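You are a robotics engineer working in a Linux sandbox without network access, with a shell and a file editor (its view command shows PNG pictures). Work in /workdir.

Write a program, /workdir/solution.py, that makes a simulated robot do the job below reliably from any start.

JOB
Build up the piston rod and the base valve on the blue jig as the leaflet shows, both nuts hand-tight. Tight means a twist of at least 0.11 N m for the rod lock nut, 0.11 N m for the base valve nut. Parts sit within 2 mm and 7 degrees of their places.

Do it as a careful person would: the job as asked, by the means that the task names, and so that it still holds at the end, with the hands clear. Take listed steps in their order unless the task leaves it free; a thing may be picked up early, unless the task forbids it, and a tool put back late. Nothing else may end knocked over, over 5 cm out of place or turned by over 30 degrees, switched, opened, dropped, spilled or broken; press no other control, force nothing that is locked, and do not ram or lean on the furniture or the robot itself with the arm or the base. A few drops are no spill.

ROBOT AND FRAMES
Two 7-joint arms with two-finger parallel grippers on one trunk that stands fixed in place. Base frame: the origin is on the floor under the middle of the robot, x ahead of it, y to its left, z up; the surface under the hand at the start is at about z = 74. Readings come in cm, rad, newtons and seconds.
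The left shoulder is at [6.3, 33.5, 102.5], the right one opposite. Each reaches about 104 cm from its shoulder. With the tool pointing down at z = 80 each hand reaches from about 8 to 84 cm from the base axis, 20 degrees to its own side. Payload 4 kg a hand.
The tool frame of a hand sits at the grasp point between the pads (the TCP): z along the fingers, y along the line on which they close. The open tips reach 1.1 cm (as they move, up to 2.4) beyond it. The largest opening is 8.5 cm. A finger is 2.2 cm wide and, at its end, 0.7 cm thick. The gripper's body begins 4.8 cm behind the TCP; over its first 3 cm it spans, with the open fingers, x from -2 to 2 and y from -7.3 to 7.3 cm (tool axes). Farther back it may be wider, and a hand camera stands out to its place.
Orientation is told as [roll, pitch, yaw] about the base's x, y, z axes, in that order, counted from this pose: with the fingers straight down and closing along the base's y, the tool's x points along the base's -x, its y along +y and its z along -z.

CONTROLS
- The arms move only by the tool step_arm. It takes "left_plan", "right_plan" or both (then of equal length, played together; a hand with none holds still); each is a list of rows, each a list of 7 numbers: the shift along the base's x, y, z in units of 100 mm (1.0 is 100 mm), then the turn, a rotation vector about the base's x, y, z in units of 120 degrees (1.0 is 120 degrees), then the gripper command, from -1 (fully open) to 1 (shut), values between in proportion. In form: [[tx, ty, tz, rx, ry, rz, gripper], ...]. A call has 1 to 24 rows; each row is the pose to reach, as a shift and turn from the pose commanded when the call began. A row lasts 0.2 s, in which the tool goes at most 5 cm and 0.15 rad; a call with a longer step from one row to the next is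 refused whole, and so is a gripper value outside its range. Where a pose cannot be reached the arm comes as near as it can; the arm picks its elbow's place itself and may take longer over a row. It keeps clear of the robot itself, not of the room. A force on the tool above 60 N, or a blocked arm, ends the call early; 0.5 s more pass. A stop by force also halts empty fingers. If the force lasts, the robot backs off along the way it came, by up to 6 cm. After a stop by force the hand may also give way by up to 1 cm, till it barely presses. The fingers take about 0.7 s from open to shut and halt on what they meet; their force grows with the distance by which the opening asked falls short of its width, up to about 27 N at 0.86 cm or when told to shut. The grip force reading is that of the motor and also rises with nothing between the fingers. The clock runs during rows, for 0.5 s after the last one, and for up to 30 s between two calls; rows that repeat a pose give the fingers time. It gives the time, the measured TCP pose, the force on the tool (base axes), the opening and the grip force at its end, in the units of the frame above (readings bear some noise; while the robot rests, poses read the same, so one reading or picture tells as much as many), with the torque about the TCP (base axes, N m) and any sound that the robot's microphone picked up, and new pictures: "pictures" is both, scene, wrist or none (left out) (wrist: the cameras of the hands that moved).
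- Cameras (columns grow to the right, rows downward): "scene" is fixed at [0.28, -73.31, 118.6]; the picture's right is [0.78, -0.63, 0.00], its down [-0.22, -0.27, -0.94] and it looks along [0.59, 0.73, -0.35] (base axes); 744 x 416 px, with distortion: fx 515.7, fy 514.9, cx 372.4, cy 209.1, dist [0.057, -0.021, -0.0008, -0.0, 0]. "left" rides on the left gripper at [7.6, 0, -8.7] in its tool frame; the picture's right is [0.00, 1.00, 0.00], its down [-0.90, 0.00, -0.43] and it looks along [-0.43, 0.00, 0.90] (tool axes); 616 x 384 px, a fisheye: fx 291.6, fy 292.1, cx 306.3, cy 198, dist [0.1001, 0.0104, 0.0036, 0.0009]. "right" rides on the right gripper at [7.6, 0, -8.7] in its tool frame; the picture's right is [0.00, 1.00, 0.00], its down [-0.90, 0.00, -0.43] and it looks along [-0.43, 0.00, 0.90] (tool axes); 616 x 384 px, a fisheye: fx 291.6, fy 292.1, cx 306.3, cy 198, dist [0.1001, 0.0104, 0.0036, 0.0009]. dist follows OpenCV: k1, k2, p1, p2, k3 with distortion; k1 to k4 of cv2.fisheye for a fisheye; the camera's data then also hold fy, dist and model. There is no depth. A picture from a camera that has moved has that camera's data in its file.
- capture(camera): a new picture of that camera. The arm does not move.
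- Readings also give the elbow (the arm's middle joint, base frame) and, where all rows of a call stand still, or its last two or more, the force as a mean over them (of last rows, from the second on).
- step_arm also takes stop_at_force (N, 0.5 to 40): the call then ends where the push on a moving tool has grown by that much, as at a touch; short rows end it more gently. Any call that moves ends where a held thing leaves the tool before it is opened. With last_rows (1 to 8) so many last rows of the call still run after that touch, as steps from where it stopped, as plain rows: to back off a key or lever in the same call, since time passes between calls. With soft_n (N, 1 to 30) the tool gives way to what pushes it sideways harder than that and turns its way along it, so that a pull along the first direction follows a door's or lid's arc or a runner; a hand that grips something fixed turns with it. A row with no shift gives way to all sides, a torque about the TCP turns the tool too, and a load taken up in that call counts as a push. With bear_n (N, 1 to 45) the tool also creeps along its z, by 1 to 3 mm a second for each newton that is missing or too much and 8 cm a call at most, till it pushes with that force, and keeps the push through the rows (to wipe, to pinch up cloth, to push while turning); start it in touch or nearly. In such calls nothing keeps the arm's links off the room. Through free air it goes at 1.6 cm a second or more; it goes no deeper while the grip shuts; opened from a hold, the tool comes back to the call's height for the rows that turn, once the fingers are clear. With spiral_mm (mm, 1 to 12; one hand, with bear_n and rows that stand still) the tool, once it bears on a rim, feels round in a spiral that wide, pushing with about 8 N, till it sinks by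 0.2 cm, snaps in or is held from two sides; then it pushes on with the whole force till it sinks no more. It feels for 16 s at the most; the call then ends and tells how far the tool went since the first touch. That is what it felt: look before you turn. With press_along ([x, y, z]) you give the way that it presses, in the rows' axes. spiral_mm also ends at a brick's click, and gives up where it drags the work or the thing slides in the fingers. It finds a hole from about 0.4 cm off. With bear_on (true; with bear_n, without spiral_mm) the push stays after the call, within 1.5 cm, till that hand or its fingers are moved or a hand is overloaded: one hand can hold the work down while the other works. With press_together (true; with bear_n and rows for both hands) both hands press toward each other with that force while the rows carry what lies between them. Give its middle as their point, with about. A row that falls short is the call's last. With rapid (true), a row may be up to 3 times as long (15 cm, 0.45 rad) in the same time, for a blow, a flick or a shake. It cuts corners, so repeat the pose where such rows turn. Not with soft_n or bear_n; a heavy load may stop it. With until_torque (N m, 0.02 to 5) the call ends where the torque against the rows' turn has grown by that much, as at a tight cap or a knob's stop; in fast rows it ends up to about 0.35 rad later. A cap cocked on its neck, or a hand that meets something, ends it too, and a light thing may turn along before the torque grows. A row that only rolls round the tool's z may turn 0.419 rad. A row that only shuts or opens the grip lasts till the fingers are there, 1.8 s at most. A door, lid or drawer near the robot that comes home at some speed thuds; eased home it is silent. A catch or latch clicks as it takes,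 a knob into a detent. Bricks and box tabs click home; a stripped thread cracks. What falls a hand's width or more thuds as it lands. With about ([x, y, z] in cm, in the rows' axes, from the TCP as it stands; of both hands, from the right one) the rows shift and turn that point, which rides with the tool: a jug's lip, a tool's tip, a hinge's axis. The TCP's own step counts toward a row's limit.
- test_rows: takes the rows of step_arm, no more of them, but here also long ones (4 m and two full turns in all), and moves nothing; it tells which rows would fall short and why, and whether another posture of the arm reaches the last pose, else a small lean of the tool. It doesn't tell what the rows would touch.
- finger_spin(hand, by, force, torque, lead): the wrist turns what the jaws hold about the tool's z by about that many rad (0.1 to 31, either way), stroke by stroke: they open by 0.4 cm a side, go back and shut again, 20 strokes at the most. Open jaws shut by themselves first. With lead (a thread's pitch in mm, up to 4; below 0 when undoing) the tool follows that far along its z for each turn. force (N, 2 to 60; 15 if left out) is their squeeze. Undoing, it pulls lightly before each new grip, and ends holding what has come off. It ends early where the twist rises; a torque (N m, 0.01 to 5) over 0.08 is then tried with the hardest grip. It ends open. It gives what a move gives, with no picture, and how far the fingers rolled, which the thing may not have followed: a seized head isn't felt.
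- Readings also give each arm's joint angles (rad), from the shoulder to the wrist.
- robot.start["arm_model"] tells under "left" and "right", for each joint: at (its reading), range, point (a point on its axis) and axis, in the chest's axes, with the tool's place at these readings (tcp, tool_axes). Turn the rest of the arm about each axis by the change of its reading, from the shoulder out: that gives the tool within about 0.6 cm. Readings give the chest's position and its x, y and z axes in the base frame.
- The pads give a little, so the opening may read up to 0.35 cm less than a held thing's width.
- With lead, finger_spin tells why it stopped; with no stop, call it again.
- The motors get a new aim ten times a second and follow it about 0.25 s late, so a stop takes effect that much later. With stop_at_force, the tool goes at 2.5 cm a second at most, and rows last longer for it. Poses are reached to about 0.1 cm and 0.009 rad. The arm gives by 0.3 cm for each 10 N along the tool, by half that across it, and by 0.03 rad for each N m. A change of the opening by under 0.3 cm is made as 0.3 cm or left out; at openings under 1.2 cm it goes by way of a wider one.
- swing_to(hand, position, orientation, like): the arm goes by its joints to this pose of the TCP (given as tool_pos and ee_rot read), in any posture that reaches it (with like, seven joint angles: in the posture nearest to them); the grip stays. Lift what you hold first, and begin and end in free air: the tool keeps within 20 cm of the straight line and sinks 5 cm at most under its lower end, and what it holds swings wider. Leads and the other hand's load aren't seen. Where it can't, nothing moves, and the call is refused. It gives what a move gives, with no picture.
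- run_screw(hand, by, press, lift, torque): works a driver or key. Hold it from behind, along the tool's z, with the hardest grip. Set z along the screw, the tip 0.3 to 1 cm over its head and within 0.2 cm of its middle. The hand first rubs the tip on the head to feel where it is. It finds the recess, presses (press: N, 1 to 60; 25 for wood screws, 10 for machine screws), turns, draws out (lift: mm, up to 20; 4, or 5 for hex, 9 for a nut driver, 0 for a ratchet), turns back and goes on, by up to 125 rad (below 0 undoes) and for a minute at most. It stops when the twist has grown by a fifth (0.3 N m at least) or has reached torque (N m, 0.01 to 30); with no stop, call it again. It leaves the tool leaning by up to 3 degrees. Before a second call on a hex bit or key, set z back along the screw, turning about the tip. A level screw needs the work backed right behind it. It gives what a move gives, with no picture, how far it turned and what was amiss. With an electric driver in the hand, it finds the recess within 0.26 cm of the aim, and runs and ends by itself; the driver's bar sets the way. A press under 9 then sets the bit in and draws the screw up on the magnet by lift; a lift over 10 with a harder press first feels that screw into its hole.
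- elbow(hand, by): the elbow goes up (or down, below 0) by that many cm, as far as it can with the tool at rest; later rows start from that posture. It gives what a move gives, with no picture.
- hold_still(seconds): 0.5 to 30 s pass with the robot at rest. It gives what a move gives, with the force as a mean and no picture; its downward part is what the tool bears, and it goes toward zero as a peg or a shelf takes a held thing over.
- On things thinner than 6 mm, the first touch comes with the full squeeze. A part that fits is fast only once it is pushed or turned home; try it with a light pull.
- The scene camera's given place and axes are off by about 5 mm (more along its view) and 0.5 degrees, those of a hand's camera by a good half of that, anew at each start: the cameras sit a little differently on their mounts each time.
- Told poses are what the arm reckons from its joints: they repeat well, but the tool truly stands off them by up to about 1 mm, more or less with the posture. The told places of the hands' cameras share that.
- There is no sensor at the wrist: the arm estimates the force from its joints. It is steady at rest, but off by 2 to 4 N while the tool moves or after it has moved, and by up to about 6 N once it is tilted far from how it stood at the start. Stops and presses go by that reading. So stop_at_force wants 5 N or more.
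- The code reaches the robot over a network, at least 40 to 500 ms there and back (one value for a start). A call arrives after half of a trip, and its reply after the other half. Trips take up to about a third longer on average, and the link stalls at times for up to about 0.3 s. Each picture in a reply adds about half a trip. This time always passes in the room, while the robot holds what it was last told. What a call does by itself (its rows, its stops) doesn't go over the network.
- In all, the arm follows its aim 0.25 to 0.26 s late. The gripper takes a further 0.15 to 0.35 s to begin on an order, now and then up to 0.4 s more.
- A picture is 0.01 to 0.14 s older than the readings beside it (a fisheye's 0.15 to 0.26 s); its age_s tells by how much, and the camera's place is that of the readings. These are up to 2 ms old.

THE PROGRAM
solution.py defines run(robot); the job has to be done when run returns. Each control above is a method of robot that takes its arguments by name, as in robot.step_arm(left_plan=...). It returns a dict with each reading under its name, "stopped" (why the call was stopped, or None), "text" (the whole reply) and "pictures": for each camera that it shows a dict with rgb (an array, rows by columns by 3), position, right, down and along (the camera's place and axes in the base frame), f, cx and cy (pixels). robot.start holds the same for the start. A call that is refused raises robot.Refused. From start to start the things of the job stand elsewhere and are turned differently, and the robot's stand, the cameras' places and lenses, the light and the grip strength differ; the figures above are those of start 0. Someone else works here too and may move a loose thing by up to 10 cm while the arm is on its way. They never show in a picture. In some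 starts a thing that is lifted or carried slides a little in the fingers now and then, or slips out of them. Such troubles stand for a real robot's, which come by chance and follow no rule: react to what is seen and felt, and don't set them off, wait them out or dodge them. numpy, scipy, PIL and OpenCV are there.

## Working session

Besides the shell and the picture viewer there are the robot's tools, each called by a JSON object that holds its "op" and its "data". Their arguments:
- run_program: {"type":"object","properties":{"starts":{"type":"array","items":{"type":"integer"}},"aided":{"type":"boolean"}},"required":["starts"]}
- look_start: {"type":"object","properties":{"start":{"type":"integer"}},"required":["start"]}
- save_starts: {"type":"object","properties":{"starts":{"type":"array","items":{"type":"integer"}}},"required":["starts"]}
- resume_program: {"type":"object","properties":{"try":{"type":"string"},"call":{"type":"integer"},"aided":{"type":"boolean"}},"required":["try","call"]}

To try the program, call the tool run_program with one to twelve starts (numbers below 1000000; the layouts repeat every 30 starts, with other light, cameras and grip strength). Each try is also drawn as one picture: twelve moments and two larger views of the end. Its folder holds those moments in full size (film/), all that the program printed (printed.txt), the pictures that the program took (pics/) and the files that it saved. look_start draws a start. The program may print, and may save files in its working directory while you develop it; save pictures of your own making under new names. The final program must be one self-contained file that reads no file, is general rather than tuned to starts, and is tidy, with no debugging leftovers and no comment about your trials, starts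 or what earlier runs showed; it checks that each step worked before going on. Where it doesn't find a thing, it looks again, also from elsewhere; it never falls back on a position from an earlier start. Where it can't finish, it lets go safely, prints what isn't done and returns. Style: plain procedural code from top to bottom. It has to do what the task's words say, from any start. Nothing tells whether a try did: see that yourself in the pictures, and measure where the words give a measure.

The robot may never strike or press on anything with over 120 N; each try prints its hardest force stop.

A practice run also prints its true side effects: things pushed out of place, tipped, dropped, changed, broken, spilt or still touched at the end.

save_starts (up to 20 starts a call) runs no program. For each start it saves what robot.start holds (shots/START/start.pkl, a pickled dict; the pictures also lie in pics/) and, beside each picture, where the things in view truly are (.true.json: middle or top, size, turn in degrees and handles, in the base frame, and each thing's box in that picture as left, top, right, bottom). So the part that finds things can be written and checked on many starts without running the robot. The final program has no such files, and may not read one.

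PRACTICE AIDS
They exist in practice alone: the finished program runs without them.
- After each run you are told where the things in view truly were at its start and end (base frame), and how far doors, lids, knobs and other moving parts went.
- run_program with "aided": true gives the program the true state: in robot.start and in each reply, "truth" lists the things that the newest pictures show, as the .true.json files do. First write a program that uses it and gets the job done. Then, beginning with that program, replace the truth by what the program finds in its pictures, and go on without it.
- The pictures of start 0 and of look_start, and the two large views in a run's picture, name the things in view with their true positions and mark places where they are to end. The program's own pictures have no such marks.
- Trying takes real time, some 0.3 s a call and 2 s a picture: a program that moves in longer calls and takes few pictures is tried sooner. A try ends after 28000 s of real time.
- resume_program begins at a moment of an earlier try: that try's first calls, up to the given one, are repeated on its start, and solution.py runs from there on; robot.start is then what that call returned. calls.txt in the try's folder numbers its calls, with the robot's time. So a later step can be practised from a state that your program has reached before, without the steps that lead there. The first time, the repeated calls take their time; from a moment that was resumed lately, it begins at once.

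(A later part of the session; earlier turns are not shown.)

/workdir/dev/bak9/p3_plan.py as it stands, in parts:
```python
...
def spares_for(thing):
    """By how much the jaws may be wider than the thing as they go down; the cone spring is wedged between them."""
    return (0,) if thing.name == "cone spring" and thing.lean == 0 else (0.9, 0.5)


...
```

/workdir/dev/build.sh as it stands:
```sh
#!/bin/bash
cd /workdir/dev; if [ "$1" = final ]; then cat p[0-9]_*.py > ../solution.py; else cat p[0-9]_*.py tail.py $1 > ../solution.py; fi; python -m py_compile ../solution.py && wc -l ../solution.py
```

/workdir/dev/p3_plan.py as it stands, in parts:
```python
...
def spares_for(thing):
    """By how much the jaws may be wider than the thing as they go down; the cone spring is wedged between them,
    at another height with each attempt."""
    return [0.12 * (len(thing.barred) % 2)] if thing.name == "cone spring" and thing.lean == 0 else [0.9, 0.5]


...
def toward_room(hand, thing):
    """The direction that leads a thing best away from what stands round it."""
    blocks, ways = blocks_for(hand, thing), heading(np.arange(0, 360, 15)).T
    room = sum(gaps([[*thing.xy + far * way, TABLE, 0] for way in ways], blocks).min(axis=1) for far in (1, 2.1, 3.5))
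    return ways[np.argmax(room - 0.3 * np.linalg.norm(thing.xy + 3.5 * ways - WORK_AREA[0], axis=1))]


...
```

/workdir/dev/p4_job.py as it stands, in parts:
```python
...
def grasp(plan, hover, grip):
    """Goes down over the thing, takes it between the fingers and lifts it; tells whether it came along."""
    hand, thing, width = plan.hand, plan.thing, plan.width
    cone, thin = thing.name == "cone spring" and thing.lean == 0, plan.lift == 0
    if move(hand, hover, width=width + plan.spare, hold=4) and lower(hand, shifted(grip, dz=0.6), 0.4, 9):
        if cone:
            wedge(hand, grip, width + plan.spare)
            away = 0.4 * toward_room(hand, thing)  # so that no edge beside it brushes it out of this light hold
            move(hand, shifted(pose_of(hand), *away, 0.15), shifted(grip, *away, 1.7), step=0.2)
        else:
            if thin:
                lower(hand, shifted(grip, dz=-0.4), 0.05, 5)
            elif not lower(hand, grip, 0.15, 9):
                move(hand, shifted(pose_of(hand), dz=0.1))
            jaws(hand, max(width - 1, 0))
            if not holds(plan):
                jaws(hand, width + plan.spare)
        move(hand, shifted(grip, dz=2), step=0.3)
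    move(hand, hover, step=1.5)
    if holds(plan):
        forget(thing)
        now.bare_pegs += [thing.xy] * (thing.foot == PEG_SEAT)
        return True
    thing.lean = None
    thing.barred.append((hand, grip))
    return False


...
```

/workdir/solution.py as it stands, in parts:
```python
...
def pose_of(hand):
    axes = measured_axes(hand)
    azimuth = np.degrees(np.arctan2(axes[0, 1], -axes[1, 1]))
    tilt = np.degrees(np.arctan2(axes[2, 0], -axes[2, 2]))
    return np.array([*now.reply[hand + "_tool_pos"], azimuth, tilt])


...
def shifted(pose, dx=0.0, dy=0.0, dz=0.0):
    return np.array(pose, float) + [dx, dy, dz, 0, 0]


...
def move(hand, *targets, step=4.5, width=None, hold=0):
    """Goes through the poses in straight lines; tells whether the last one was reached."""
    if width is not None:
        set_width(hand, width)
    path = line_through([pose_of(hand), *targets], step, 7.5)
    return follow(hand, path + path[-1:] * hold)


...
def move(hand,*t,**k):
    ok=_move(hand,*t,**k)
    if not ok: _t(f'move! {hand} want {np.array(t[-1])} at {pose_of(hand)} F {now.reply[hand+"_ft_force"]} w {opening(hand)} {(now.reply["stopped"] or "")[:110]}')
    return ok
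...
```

```bash
cd /workdir/dev; cp bak9/p3_plan.py p3_plan.py
python - <<'E'
import re
s=open('p3_plan.py').read()
old='''    """By how much the jaws may be wider than the thing as they go down; the cone spring is wedged between them."""
    return (0,) if thing.name == "cone spring" and thing.lean == 0 else (0.9, 0.5)
'''
new='''    """By how much the jaws may be wider than the thing as they go down; the cone spring is wedged between them,
    at another height with each attempt."""
    return [0.12 * (len(thing.barred) % 2)] if thing.name == "cone spring" and thing.lean == 0 else [0.9, 0.5]
'''
assert old in s
open('p3_plan.py','w').write(s.replace(old,new))
s=open('p4_job.py').read()
old='''            away = 0.4 * toward_room(hand, thing)  # so that no edge beside it brushes it out of this light hold
            move(hand, shifted(pose_of(hand), *away, 0.15), shifted(grip, *away, 1.7), step=0.2)
'''
assert old in s
open('p4_job.py','w').write(s.replace(old,''))
E
./build.sh final; awk 'length>120' ../solution.py; python -m pyflakes ../solution.py 2>&1 | head; diff bak9/solution_053.py ../solution.py; mkdir -p bak10; cp p?_*.py bak10/; cp ../solution.py bak10/solution_clean.py; cat p2_see.py
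```

```text
1549 ../solution.py
python3.13: No module named pyflakes
64c64
<     "cone spring": Part(2.05, 1.2, 1.9, 0.17, (1.36, 0.56, 0.55, -0.48, 0.31), 0.8, (0.80, 0.80, -0.56)),
---
>     "cone spring": Part(2.05, 1.2, 1.75, 0.4, (1.36, 0.56, 0.55, -0.48, 0.31), 0.8, (0.80, 0.80, -0.56)),
886,887c886,888
<     """By how much the jaws may be wider than the thing as they go down; the cone spring is wedged between them."""
<     return (0,) if thing.name == "cone spring" and thing.lean == 0 else (0.9, 0.5)
---
>     """By how much the jaws may be wider than the thing as they go down; the cone spring is wedged between them,
>     at another height with each attempt."""
>     return [0.12 * (len(thing.barred) % 2)] if thing.name == "cone spring" and thing.lean == 0 else [0.9, 0.5]
1226c1227
< def wedge(hand, grip):
---
> def wedge(hand, grip, width):
1228,1229c1229
<     free = opening(hand)
<     for height in np.arange(0.35, -0.18, -0.05):
---
>     for height in np.arange(0.35, -0.38, -0.05):
1231c1231
<         if now.reply[hand + "_finger_force"] >= 1.2 or opening(hand) > free + 0.07:
---
>         if now.reply[hand + "_finger_force"] >= 1 or opening(hand) > width + 0.085:
1241c1241
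<             wedge(hand, grip)
---
>             wedge(hand, grip, width + plan.spare)
1507a1508,1510
>             continue
>         if len(plan.thing.barred) == 3 and plan.thing.foot != PEG_SEAT:
>             drag_clear(plan.thing)

# ---------------------------------------------------------------- finding things

def sample(view, points, columns=()):
    """The tones at these points, and where neither the fingers nor these columns (place, radius, top) hide them."""
    pixels = project(view, points).astype(np.float32)
    column, row = pixels[..., 0], pixels[..., 1]
    aside = np.abs(column - view["cx"])
    clear = (row > 3) & (aside < 300) & ((row < 215) | ((row < 330) & (aside < 11 * view["opening"] - 10)))
    x, y, z = np.moveaxis(points - view["place"], -1, 0)
    for xy, radius, top in columns:
        dx, dy = xy - view["place"][:2]
        share = np.clip((dx * x + dy * y) / (x ** 2 + y ** 2 + 1e-9), (top - view["place"][2]) / z, 1)
        clear &= np.hypot(dx - share * x, dy - share * y) > radius
    return cv2.remap(view["tone"], column, row, cv2.INTER_LINEAR), clear


def level_grid(centre, half, step, z):
    xs, ys = (c + np.arange(-round(h / step), round(h / step) + 1) * step for c, h in zip(centre, half))
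    return np.stack(np.meshgrid(xs, ys, [z], indexing="ij"), -1)[:, :, 0]


def fused(views, grid, columns):
    """Tones on the grid as the median of the three steepest views, and where any view shows it."""
    layers, slants = [], []
    for view in views:
        tone, clear = sample(view, grid, columns)
        ray = grid - view["place"]
        layers.append(tone)
        slants.append(np.where(clear, np.hypot(ray[..., 0], ray[..., 1]) / -ray[..., 2], 9))
    order = np.argsort(slants, axis=0)[:3]
    layers = np.take_along_axis(np.array(layers), order[..., None], 0)
    slants = np.take_along_axis(np.array(slants), order, 0)
    return np.median(np.where(slants[..., None] < 1.1, layers, layers[0]), axis=0), slants[0] < 1.1


def large_patches(mask):
    labels, _ = ndimage.label(mask)
    return (labels > 0) & (np.bincount(labels.ravel())[labels] * CELL ** 2 > 25)


def bare_bench(tone, seen):
    colour = np.hypot(tone[..., 0], tone[..., 1])
    green = ((colour < 0.1) & seen).astype(np.float32)
    light = cv2.GaussianBlur(tone[..., 2] * green, (0, 0), 14) / (cv2.GaussianBlur(green, (0, 0), 14) + 1e-3)
    odd = np.hypot(colour, 0.3 * (tone[..., 2] - light))
    return large_patches((cv2.GaussianBlur(odd, (0, 0), 1) < 0.15) & seen)


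def bare_board(tone, seen):
    return large_patches((np.hypot(tone[..., 0] - 0.35, tone[..., 1] - 0.09) < 0.15) & (tone[..., 2] > 0.15) & seen)


def on_plate(plate, along, across):
    middle, angle = plate
    return middle + along * heading(angle) + across * heading(angle + 90)


def beyond(points, plate, size):
    """How far the points lie outside the edge of a plate, given as its middle and heading."""
    along, across = ((points[..., :2] - plate[0]) @ heading(plate[1] + turn) for turn in (0, 90))
    return np.maximum(np.abs(along) - size[0] / 2, np.abs(across) - size[1] / 2)


def find_plate(mask, grid, size):
    """Middle and heading of the rectangle of this size that the mask fills best, or None."""
    around, coarse = level_grid((0, 0), (12.6, 12.6), 2 * CELL, 0), mask[::2, ::2].astype(np.float32)
    best, plate = 0.55, None
    for angle in range(0, 180, 2):
        edge = beyond(around, ((0, 0), angle), size)
        inner, outer = (edge < 0) & (edge > -1.5), (edge > 0) & (edge < 1.5)
        fill = cv2.filter2D(coarse, -1, inner / inner.sum() - outer / outer.sum())
        if fill.max() > best:
            best, plate = fill.max(), (grid[::2, ::2, :2].reshape(-1, 2)[fill.argmax()], angle)
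    return plate


def find_jig(tone, grid):
    """The blue plate, heading from the nest toward the rod's clamp, or None."""
    blue = (tone[..., 1] > 0.5) & (tone[..., 0] < 0.2)
    jig = find_plate(blue, grid, JIG_SIZE)
    if jig is None:
        return None
    ends = [beyond(grid, (on_plate(jig, along, 0), jig[1]), (4.5, 4.5)) < 0 for along in (4.5, -4.5)]
    return jig[0], jig[1] + (0 if tone[..., 2][ends[0]].mean() > tone[..., 2][ends[1]].mean() else 180)


def find_leaflet(bench, grid):
    """The x of the leaflet's foot and the y of its two ends, or None."""
    rows, columns = np.flatnonzero(bench.sum(axis=1) > 60), np.flatnonzero(bench.sum(axis=0) > 60)
    inner = np.s_[rows[0] + 15:rows[-1] - 15, columns[0] + 15:columns[-1] - 15]
    labels, _ = ndimage.label(ndimage.binary_opening(~bench[inner], np.ones((3, 3)), iterations=18))
    best = None
    for label in np.unique(labels[-20:]):
        points = grid[inner][labels == label]
        if label and (best is None or len(points) > len(best)):
            best = points
    if best is None:
        return None
    foot = best[best[:, 0] < best[:, 0].min() + 2.5]
    return best[:, 0].min(), foot[:, 1].min(), foot[:, 1].max()


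def pegs():
    return [on_plate(now.board, along, across) for along in (-5.6, 0, 5.6) for across in (-2.8, 2.8)]


def post_place(post):
    return on_plate(now.jig, POSTS[post][0], 0)


def post_columns():
    """The rod's clamp and the two posts with all that goes onto them, as columns (place, radius, top)."""
    rod, bolt = post_place("rod"), post_place("bolt")
    return [(rod, 3.0, CLAMP_TOP), (rod, 2.0, POSTS["rod"][1]), (bolt, 1.9, POSTS["bolt"][1])]


def ground(points):
    """The height of the jig's plate, the disc board or the bench under these points."""
    on_jig, on_board = beyond(points, now.jig, JIG_SIZE) < -0.25, beyond(points, now.board, BOARD_SIZE) < -0.25
    return np.where(on_jig, JIG_TOP, np.where(on_board, BOARD_TOP, TABLE))


def in_reach(points):
    return np.hypot(points[..., 0] - 6, np.abs(points[..., 1]) - 33) < 92


def small_things(tone, seen, bench, grid):
    """Spots that have the size of a part: each one's place, and its looks (radius, rim tones, core blueness)."""
    bare = bench | (beyond(grid, now.jig, JIG_SIZE) < 0.3) | (beyond(grid, now.board, BOARD_SIZE) < 0.3)
    depth = cv2.GaussianBlur(ndimage.distance_transform_edt(~bare) * CELL, (0, 0), 1)
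    peaks = (depth == ndimage.maximum_filter(depth, 19)) & (depth > 0.5) & (depth < 2.7) & in_reach(grid)
    spots = []
    for i, j in np.argwhere(peaks):
        near = np.s_[max(i - 25, 0):i + 26, max(j - 25, 0):j + 26]
        places, radius = grid[near][..., :2], depth[i, j] + 0.1
        away = np.linalg.norm(places - grid[i, j, :2], axis=-1)
        if not seen[near][away < radius + 0.3].all() or bare[near][np.abs(away - radius - 0.7) < 0.15].mean() < 0.6:
            continue
        body = ~bare[near] & (away < radius + 0.4)
        xy, radius = places[body].mean(axis=0), np.sqrt(body.sum() / np.pi) * CELL
        away = np.linalg.norm(places - xy, axis=-1)
        rim = np.median(tone[near][(away > 0.45 * radius) & (away < 0.8 * radius)], axis=0)
        if all(np.linalg.norm(xy - other) > 1.4 for other, _ in spots):
            spots.append((xy, np.r_[radius, rim, tone[near][away < 0.4, 1].mean()]))
    return spots


def new_patches(tone, seen, bench, grid):
    """Place and tones of each patch of a part's size, in reach and off the leaflet, that was not there at first."""
    (foot, low, high), x, y = now.leaflet, grid[..., 0], grid[..., 1]
    edge = cv2.convexHull(np.argwhere(bench)[:, ::-1].astype(np.int32))
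    top = cv2.fillConvexPoly(np.zeros(bench.shape, np.uint8), edge, 1)
    new = np.linalg.norm((tone - now.first_map) * [1, 1, 0.4], axis=-1) > 0.14
    new &= seen & ~bench & ~bare_board(tone, seen)
    new &= (top > 0) & (ndimage.distance_transform_edt(~bench) * CELL < 6) & in_reach(grid)
    new &= (x < foot) | (np.maximum(low - y, y - high) > 0.5 * (x - foot))
    labels, _ = ndimage.label(ndimage.binary_opening(new, np.ones((3, 3))))
    areas = np.bincount(labels.ravel()) * CELL ** 2
    patches = [labels == label for label in np.flatnonzero((areas > 0.35) & (areas < 25))]
    return [(grid[patch][:, :2].mean(axis=0), np.median(tone[patch], axis=0)) for patch in patches]


def peg_tones(views, peg):
    """The tones of what sits on this peg, from that one of the steepest views which has the least glare."""
    ring = np.array([[[*peg + 0.7 * heading(angle), PEG_SEAT + 0.2] for angle in range(0, 360, 10)]])
    steepest_first = sorted(views, key=lambda view: np.linalg.norm(view["place"][:2] - peg))
    samples = [sample(view, ring, post_columns()) for view in steepest_first]
    shown = [np.median(tone[0], axis=0) for tone, clear in samples if clear.all()]
    return min(shown[:3], key=lambda tone: tone[2], default=np.zeros(3))


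def rings(view, centres, radii):
    """Tones on level circles round each centre, as centre x radius x direction x tone."""
    angles = np.arange(0, 360, 7.5)
    offsets = np.r_[heading(angles), [0 * angles]].T * np.asarray(radii)[:, None, None]
    pixels = project(view, np.reshape(centres, (-1, 1, 3)) + offsets.reshape(-1, 3)).astype(np.float32)
    tone = cv2.remap(view["tone"], pixels[..., 0], pixels[..., 1], cv2.INTER_LINEAR)
    return tone.reshape(-1, len(radii), len(angles), 3)


def round_centre(view, guess, inner, outer, reach):
    """The point near the guess, at its height, round which edges between these radii run most evenly."""
    centre, radii = np.array(guess, float), np.arange(inner - 0.06, outer + 0.12, 0.06)
    for half, step in ((reach, 0.12), (0.12, 0.04), (0.04, 0.01)):
        centres = level_grid(centre[:2], (half, half), step, centre[2]).reshape(-1, 3)
        tone = rings(view, centres, radii) * [1, 1, 0.6]
        edges = tone[:, 2:] - tone[:, :-2]
        edges /= np.sqrt(1 + (edges ** 2).sum(axis=-1, keepdims=True) / 0.3 ** 2)
        centre = centres[(edges.mean(axis=2) ** 2).sum(axis=(1, 2)).argmax()]
    return centre


def screw_pixel(view, guess):
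    """Where the picture shows the jig's screw that is near this point, or None."""
    centre = np.array(guess)
    for _ in range(5):
        grid = level_grid(centre[:2], (0.92, 0.92), 0.04, centre[2])
        tone, clear = sample(view, grid)
        away, blue = np.linalg.norm(grid - centre, axis=-1), tone[..., 1] - tone[..., 0]
        plate, head = np.percentile(blue[away < 0.8], 75), np.percentile(blue[away < 0.6], 10)
        weight = np.clip(2 * (plate - blue) / (plate - head + 1e-3) - 0.5, 0, 1) * (away < 0.68)
        if not clear.all() or plate - head < 0.35 or not weight.any():
            return None
        centre = np.tensordot(weight, grid) / weight.sum()
    alone = np.percentile(blue[np.abs(away - 0.7) < 0.05], 5) > 0.6 * plate + 0.4 * head
    return project(view, centre) if alone and 0.35 < weight.sum() * 0.04 ** 2 < 1.0 else None


def screws_of(jig):
    return np.array([[*on_plate(jig, along, across), SCREW_TOP] for along in (-8.8, 8.8) for across in (-3.3, 3.3)])


def fit_mounts(views):
    """The hand cameras' mounts and the jig's place that best explain where the views show its screws, or None."""
    def unpack(values):
        return dict(zip(SIDE, values[:12].reshape(2, 6))), (values[12:14], values[14])

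    def misses(values):
        mounts, jig = unpack(values)
        pixels = [project(mounted(view, mounts), screws_of(jig)[k]) - pixel for view, k, pixel in sightings]
        return np.r_[np.ravel(pixels), values[:12] * np.repeat([1, 50, 1, 50], 3)]

    values = np.r_[np.zeros(12), now.jig[0], now.jig[1]]
    for _ in range(3):
        mounts, jig = unpack(values)
        sightings = [(view, k, screw_pixel(mounted(view, mounts), screw))
                     for view in views for k, screw in enumerate(screws_of(jig))]
        sightings = [sighting for sighting in sightings if sighting[2] is not None]
        if len(sightings) < 4:
            return None
        result = optimize.least_squares(misses, values, x_scale="jac", loss="soft_l1", f_scale=0.5)
        values = result.x
    fewest = min(sum(view["hand"] == hand for view, _, _ in sightings) for hand in SIDE)
    return unpack(values) if fewest >= 8 and np.median(np.abs(result.fun)) < 0.6 else None


def corner_heading(view, centre, radius):
    """Where a corner of the hexagon round this centre points."""
    tone = rings(view, centre, [radius - 0.06, radius, radius + 0.06, radius + 0.4])[0] * [1, 1, 0.4]
    inside = np.linalg.norm(tone[:3] - np.median(tone[3], axis=0), axis=-1).mean(axis=0)
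    return np.degrees(np.angle(inside @ np.exp(6j * np.radians(np.arange(0, 360, 7.5))))) / 6


def part_centre(view, name, xy, foot, reach):
    part = PARTS[name]
    radii = POSTS["bolt"][2] if name == "valve bolt" else (0.35, part.size / 2 + 0.15)
    return round_centre(view, [*xy, foot + part.height], *radii, reach)[:2]


def offset_of(view, name, xy, foot, reach):
    """How far an upright part stands from this place; a slanting view tells that only sideways."""
    offset, ray = part_centre(view, name, xy, foot, reach) - xy, xy - view["place"][:2]
    return offset - ray * (offset @ ray) / (ray @ ray) * (np.linalg.norm(ray) > 4.5)


def face_share(view, name, xy, foot, glare=0.0):
    """How much of the way round this place the picture shows the top of this part, whitened by up to so much glare."""
    part = PARTS[name]
    tone = rings(view, [*xy, foot + (0.7 if name == "valve bolt" else part.height)], [part.ring])[0, 0]
    red, blue, light = np.subtract(part.face, GREY)
    logs = np.log(np.exp([light + red, light + blue, light]) + np.linspace(0, glare, 15)[:, None])
    faces = np.c_[logs[:, :2] - logs[:, 2:], logs[:, 2]] + GREY
    return (np.linalg.norm((tone[:, None] - faces) * [1, 1, 0.4], axis=-1).min(axis=1) < 0.25).mean()


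# ---------------------------------------------------------------- telling how a part lies

def sections(name):
    part = PARTS[name]
    return ONE_WAY.get(name, (part.height, part.size, part.size))


def circle(width, height, toward, lean):
    """Points round a part's axis, which leans from upright toward a heading."""
    side, ahead, (cos, sin) = np.r_[heading(toward + 90), 0], np.r_[heading(toward), 0], heading(lean)
    up = np.array([0, 0, 1])
    across, axis = cos * ahead - sin * up, sin * ahead + cos * up
    return heading(np.arange(0, 360, 15)).T * width / 2 @ [across, side] + height * axis


def bulk_height(name):
    """About how high over its foot a part's centre of mass lies."""
    base = sections(name)[0]
    return base / 2 + (PARTS[name].height - base) / 3


def leaning(toward, lean):
    """The same lie, told with a lean between 0 and 180."""
    return wrap(toward + 180 * (wrap(lean) < 0)), abs(wrap(lean))


def rims(name, toward, lean):
    """Four circles that outline a part, counted from the middle of its widest section."""
    part, (base, neck, top) = PARTS[name], sections(name)
    outline = (part.size, 0), (part.size, base), (neck, base), (top, part.height)
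    return np.array([circle(width, height - base / 2, toward, lean) for width, height in outline])


def resting(outline, xy):
    """Where the middle of the widest section is when a part with this outline rests at this place."""
    return np.array([*xy, (ground(outline + [*xy, 0]) - outline[..., 2]).max()])


def standing_out(view, grid, name, columns):
    """Maps of what stands out from the ground and may be this part, of where edges run, and of what is in sight."""
    (tone, clear), blue = sample(view, grid, columns), PARTS[name].spot[1] < 0.1
    odd = tone @ np.float32([-0.3, 0.7, 0] if blue else [1, -0.3, 0]) - 0.2 * np.minimum(tone[..., 2], 0)
    edge = beyond(grid, now.jig, JIG_SIZE) if blue else beyond(grid, now.board, BOARD_SIZE)
    plate = (edge < -0.3) & (odd > 0.2) & clear
    if plate.sum() > 300:
        unlike = np.linalg.norm((tone - np.median(tone[plate], axis=0)) * [1, 1, 0.4], axis=-1)
        odd = np.where(edge < 0.6, np.minimum(odd, unlike), odd)
    odd = (np.clip(odd / 0.12 - 0.7, 0, 1) * clear).astype(np.float32)
    odd = cv2.morphologyEx(odd, cv2.MORPH_OPEN, np.ones((3, 3)))
    solid = ndimage.binary_fill_holes(ndimage.binary_closing(odd > 0.5, iterations=2))
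    slope = np.linalg.norm(np.array(np.gradient(tone * [1, 1, 0.6], axis=(0, 1))), axis=(0, 3))
    mask = np.maximum(odd, ndimage.binary_erosion(solid)).astype(np.float32)
    return mask, np.tanh(slope / 0.08), clear.astype(np.uint8)


def silhouette(view, grid, points):
    """The cells of the grid that the view shows covered by a part with these rims."""
    ray = points - view["place"]
    flat = view["place"] + ray * (grid[0, 0, 2] - view["place"][2]) / ray[..., 2:]
    cells = ((flat - grid[0, 0])[..., 1::-1] / (grid[1, 0, 0] - grid[0, 0, 0]) * 16).astype(np.int32)
    shape = np.zeros(grid.shape[:2], np.uint8)
    for first in range(0, len(cells), 2):
        cv2.fillConvexPoly(shape, cv2.convexHull(cells[first:first + 2].reshape(-1, 2)), 1, shift=4)
    return shape


def outline_match(shape, mask, edges, clear):
    """How well a view shows the shape filled, bare around and edged between; and how much of it is in sight."""
    band = cv2.getStructuringElement(cv2.MORPH_ELLIPSE, (7, 7))
    areas = shape, shape - cv2.erode(shape, band), cv2.dilate(shape, band) - shape
    inside, inner, outer = (cv2.mean(mask, area & clear)[0] for area in areas)
    edge = cv2.mean(edges, (shape - cv2.erode(shape, band[2:5, 2:5])) & clear)[0]
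    return (0.3 * inside + 0.7 * inner - outer + edge) / 2, cv2.mean(clear, areas[2])[0]


def shows_mark(views, name, xy):
    """Whether a part that lies flat shows the ring of its top."""
    (ring, plain, channel, contrast), foot = MARKS[name], float(ground(xy))
    centres = [[*part_centre(view, name, xy, foot, 0.36), foot + PARTS[name].height] for view in views]
    samples = [rings(view, centre, (ring, plain))[0, ..., channel] for view, centre in zip(views, centres)]
    tone = np.mean(samples, axis=(0, 2))
    return (tone[0] - tone[1]) / contrast > 0.45


def fit_outline(views, name, guess, columns, least):
    """Where the part lies near this place, which way and by how much it leans; None if it matches too badly."""
    def lie_of(values):
        toward, lean = values[2:] * 40
        return values[:2] - circle(0, bulk_height(name) - sections(name)[0] / 2, toward, lean)[0, :2], toward, lean

    def shapes(values, count=4):
        xy, toward, lean = lie_of(values)
        outline = rims(name, toward, lean)
        outline += resting(outline, xy)
        return [silhouette(view, grid, outline[:count]) for view in views]

    def mismatch(values):
        matches, shown = np.transpose([outline_match(shape, *mask) for shape, mask in zip(shapes(values), masks)])
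        return -matches @ shown / max(shown.sum(), 0.5 * len(views))

    def improved(values, step, tries):
        options = dict(initial_simplex=values + np.vstack([np.zeros(4), step * np.eye(4)]), maxfev=tries)
        return optimize.minimize(mismatch, values, method="Nelder-Mead", options=options)

    grid = level_grid(guess, (6, 6), 0.07, float(ground(guess)) + 0.5)
    masks = [standing_out(view, grid, name, columns) for view in views]
    away = np.linalg.norm(grid[..., :2] - guess, axis=-1)
    filled = cv2.GaussianBlur(np.mean(masks, axis=0)[0], (0, 0), PARTS[name].size / 0.25) * np.exp(-(away / 5) ** 2)
    start = grid.reshape(-1, 3)[filled.argmax(), :2]
    lies = [(0, 0), (0, 180), *product(range(0, 360, 90), [45]), *product(range(0, 360, 45), [100])]
    rough = sorted((improved(np.r_[start, np.divide(lie, 40)], 0.4, 70) for lie in lies), key=lambda found: found.fun)
    best = min((improved(found.x, 0.2, 160) for found in rough[:4]), key=lambda found: found.fun)
    if -best.fun < least:
        return None
    inside = [sample(view, grid)[0][shape & mask[2] > 0] for view, shape, mask in zip(views, shapes(best.x, 2), masks)]
    off_colour = np.linalg.norm((np.median(np.vstack(inside), axis=0) - PARTS[name].spot[1:4]) * [1, 1, 0.5])
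    may_show_band = name == "banded piston" and -best.fun > 0.62
    if off_colour > (0.5 if may_show_band else 0.36):
        return None
    xy, toward, lean = lie_of(best.x)
    return xy, *leaning(toward, lean)
```

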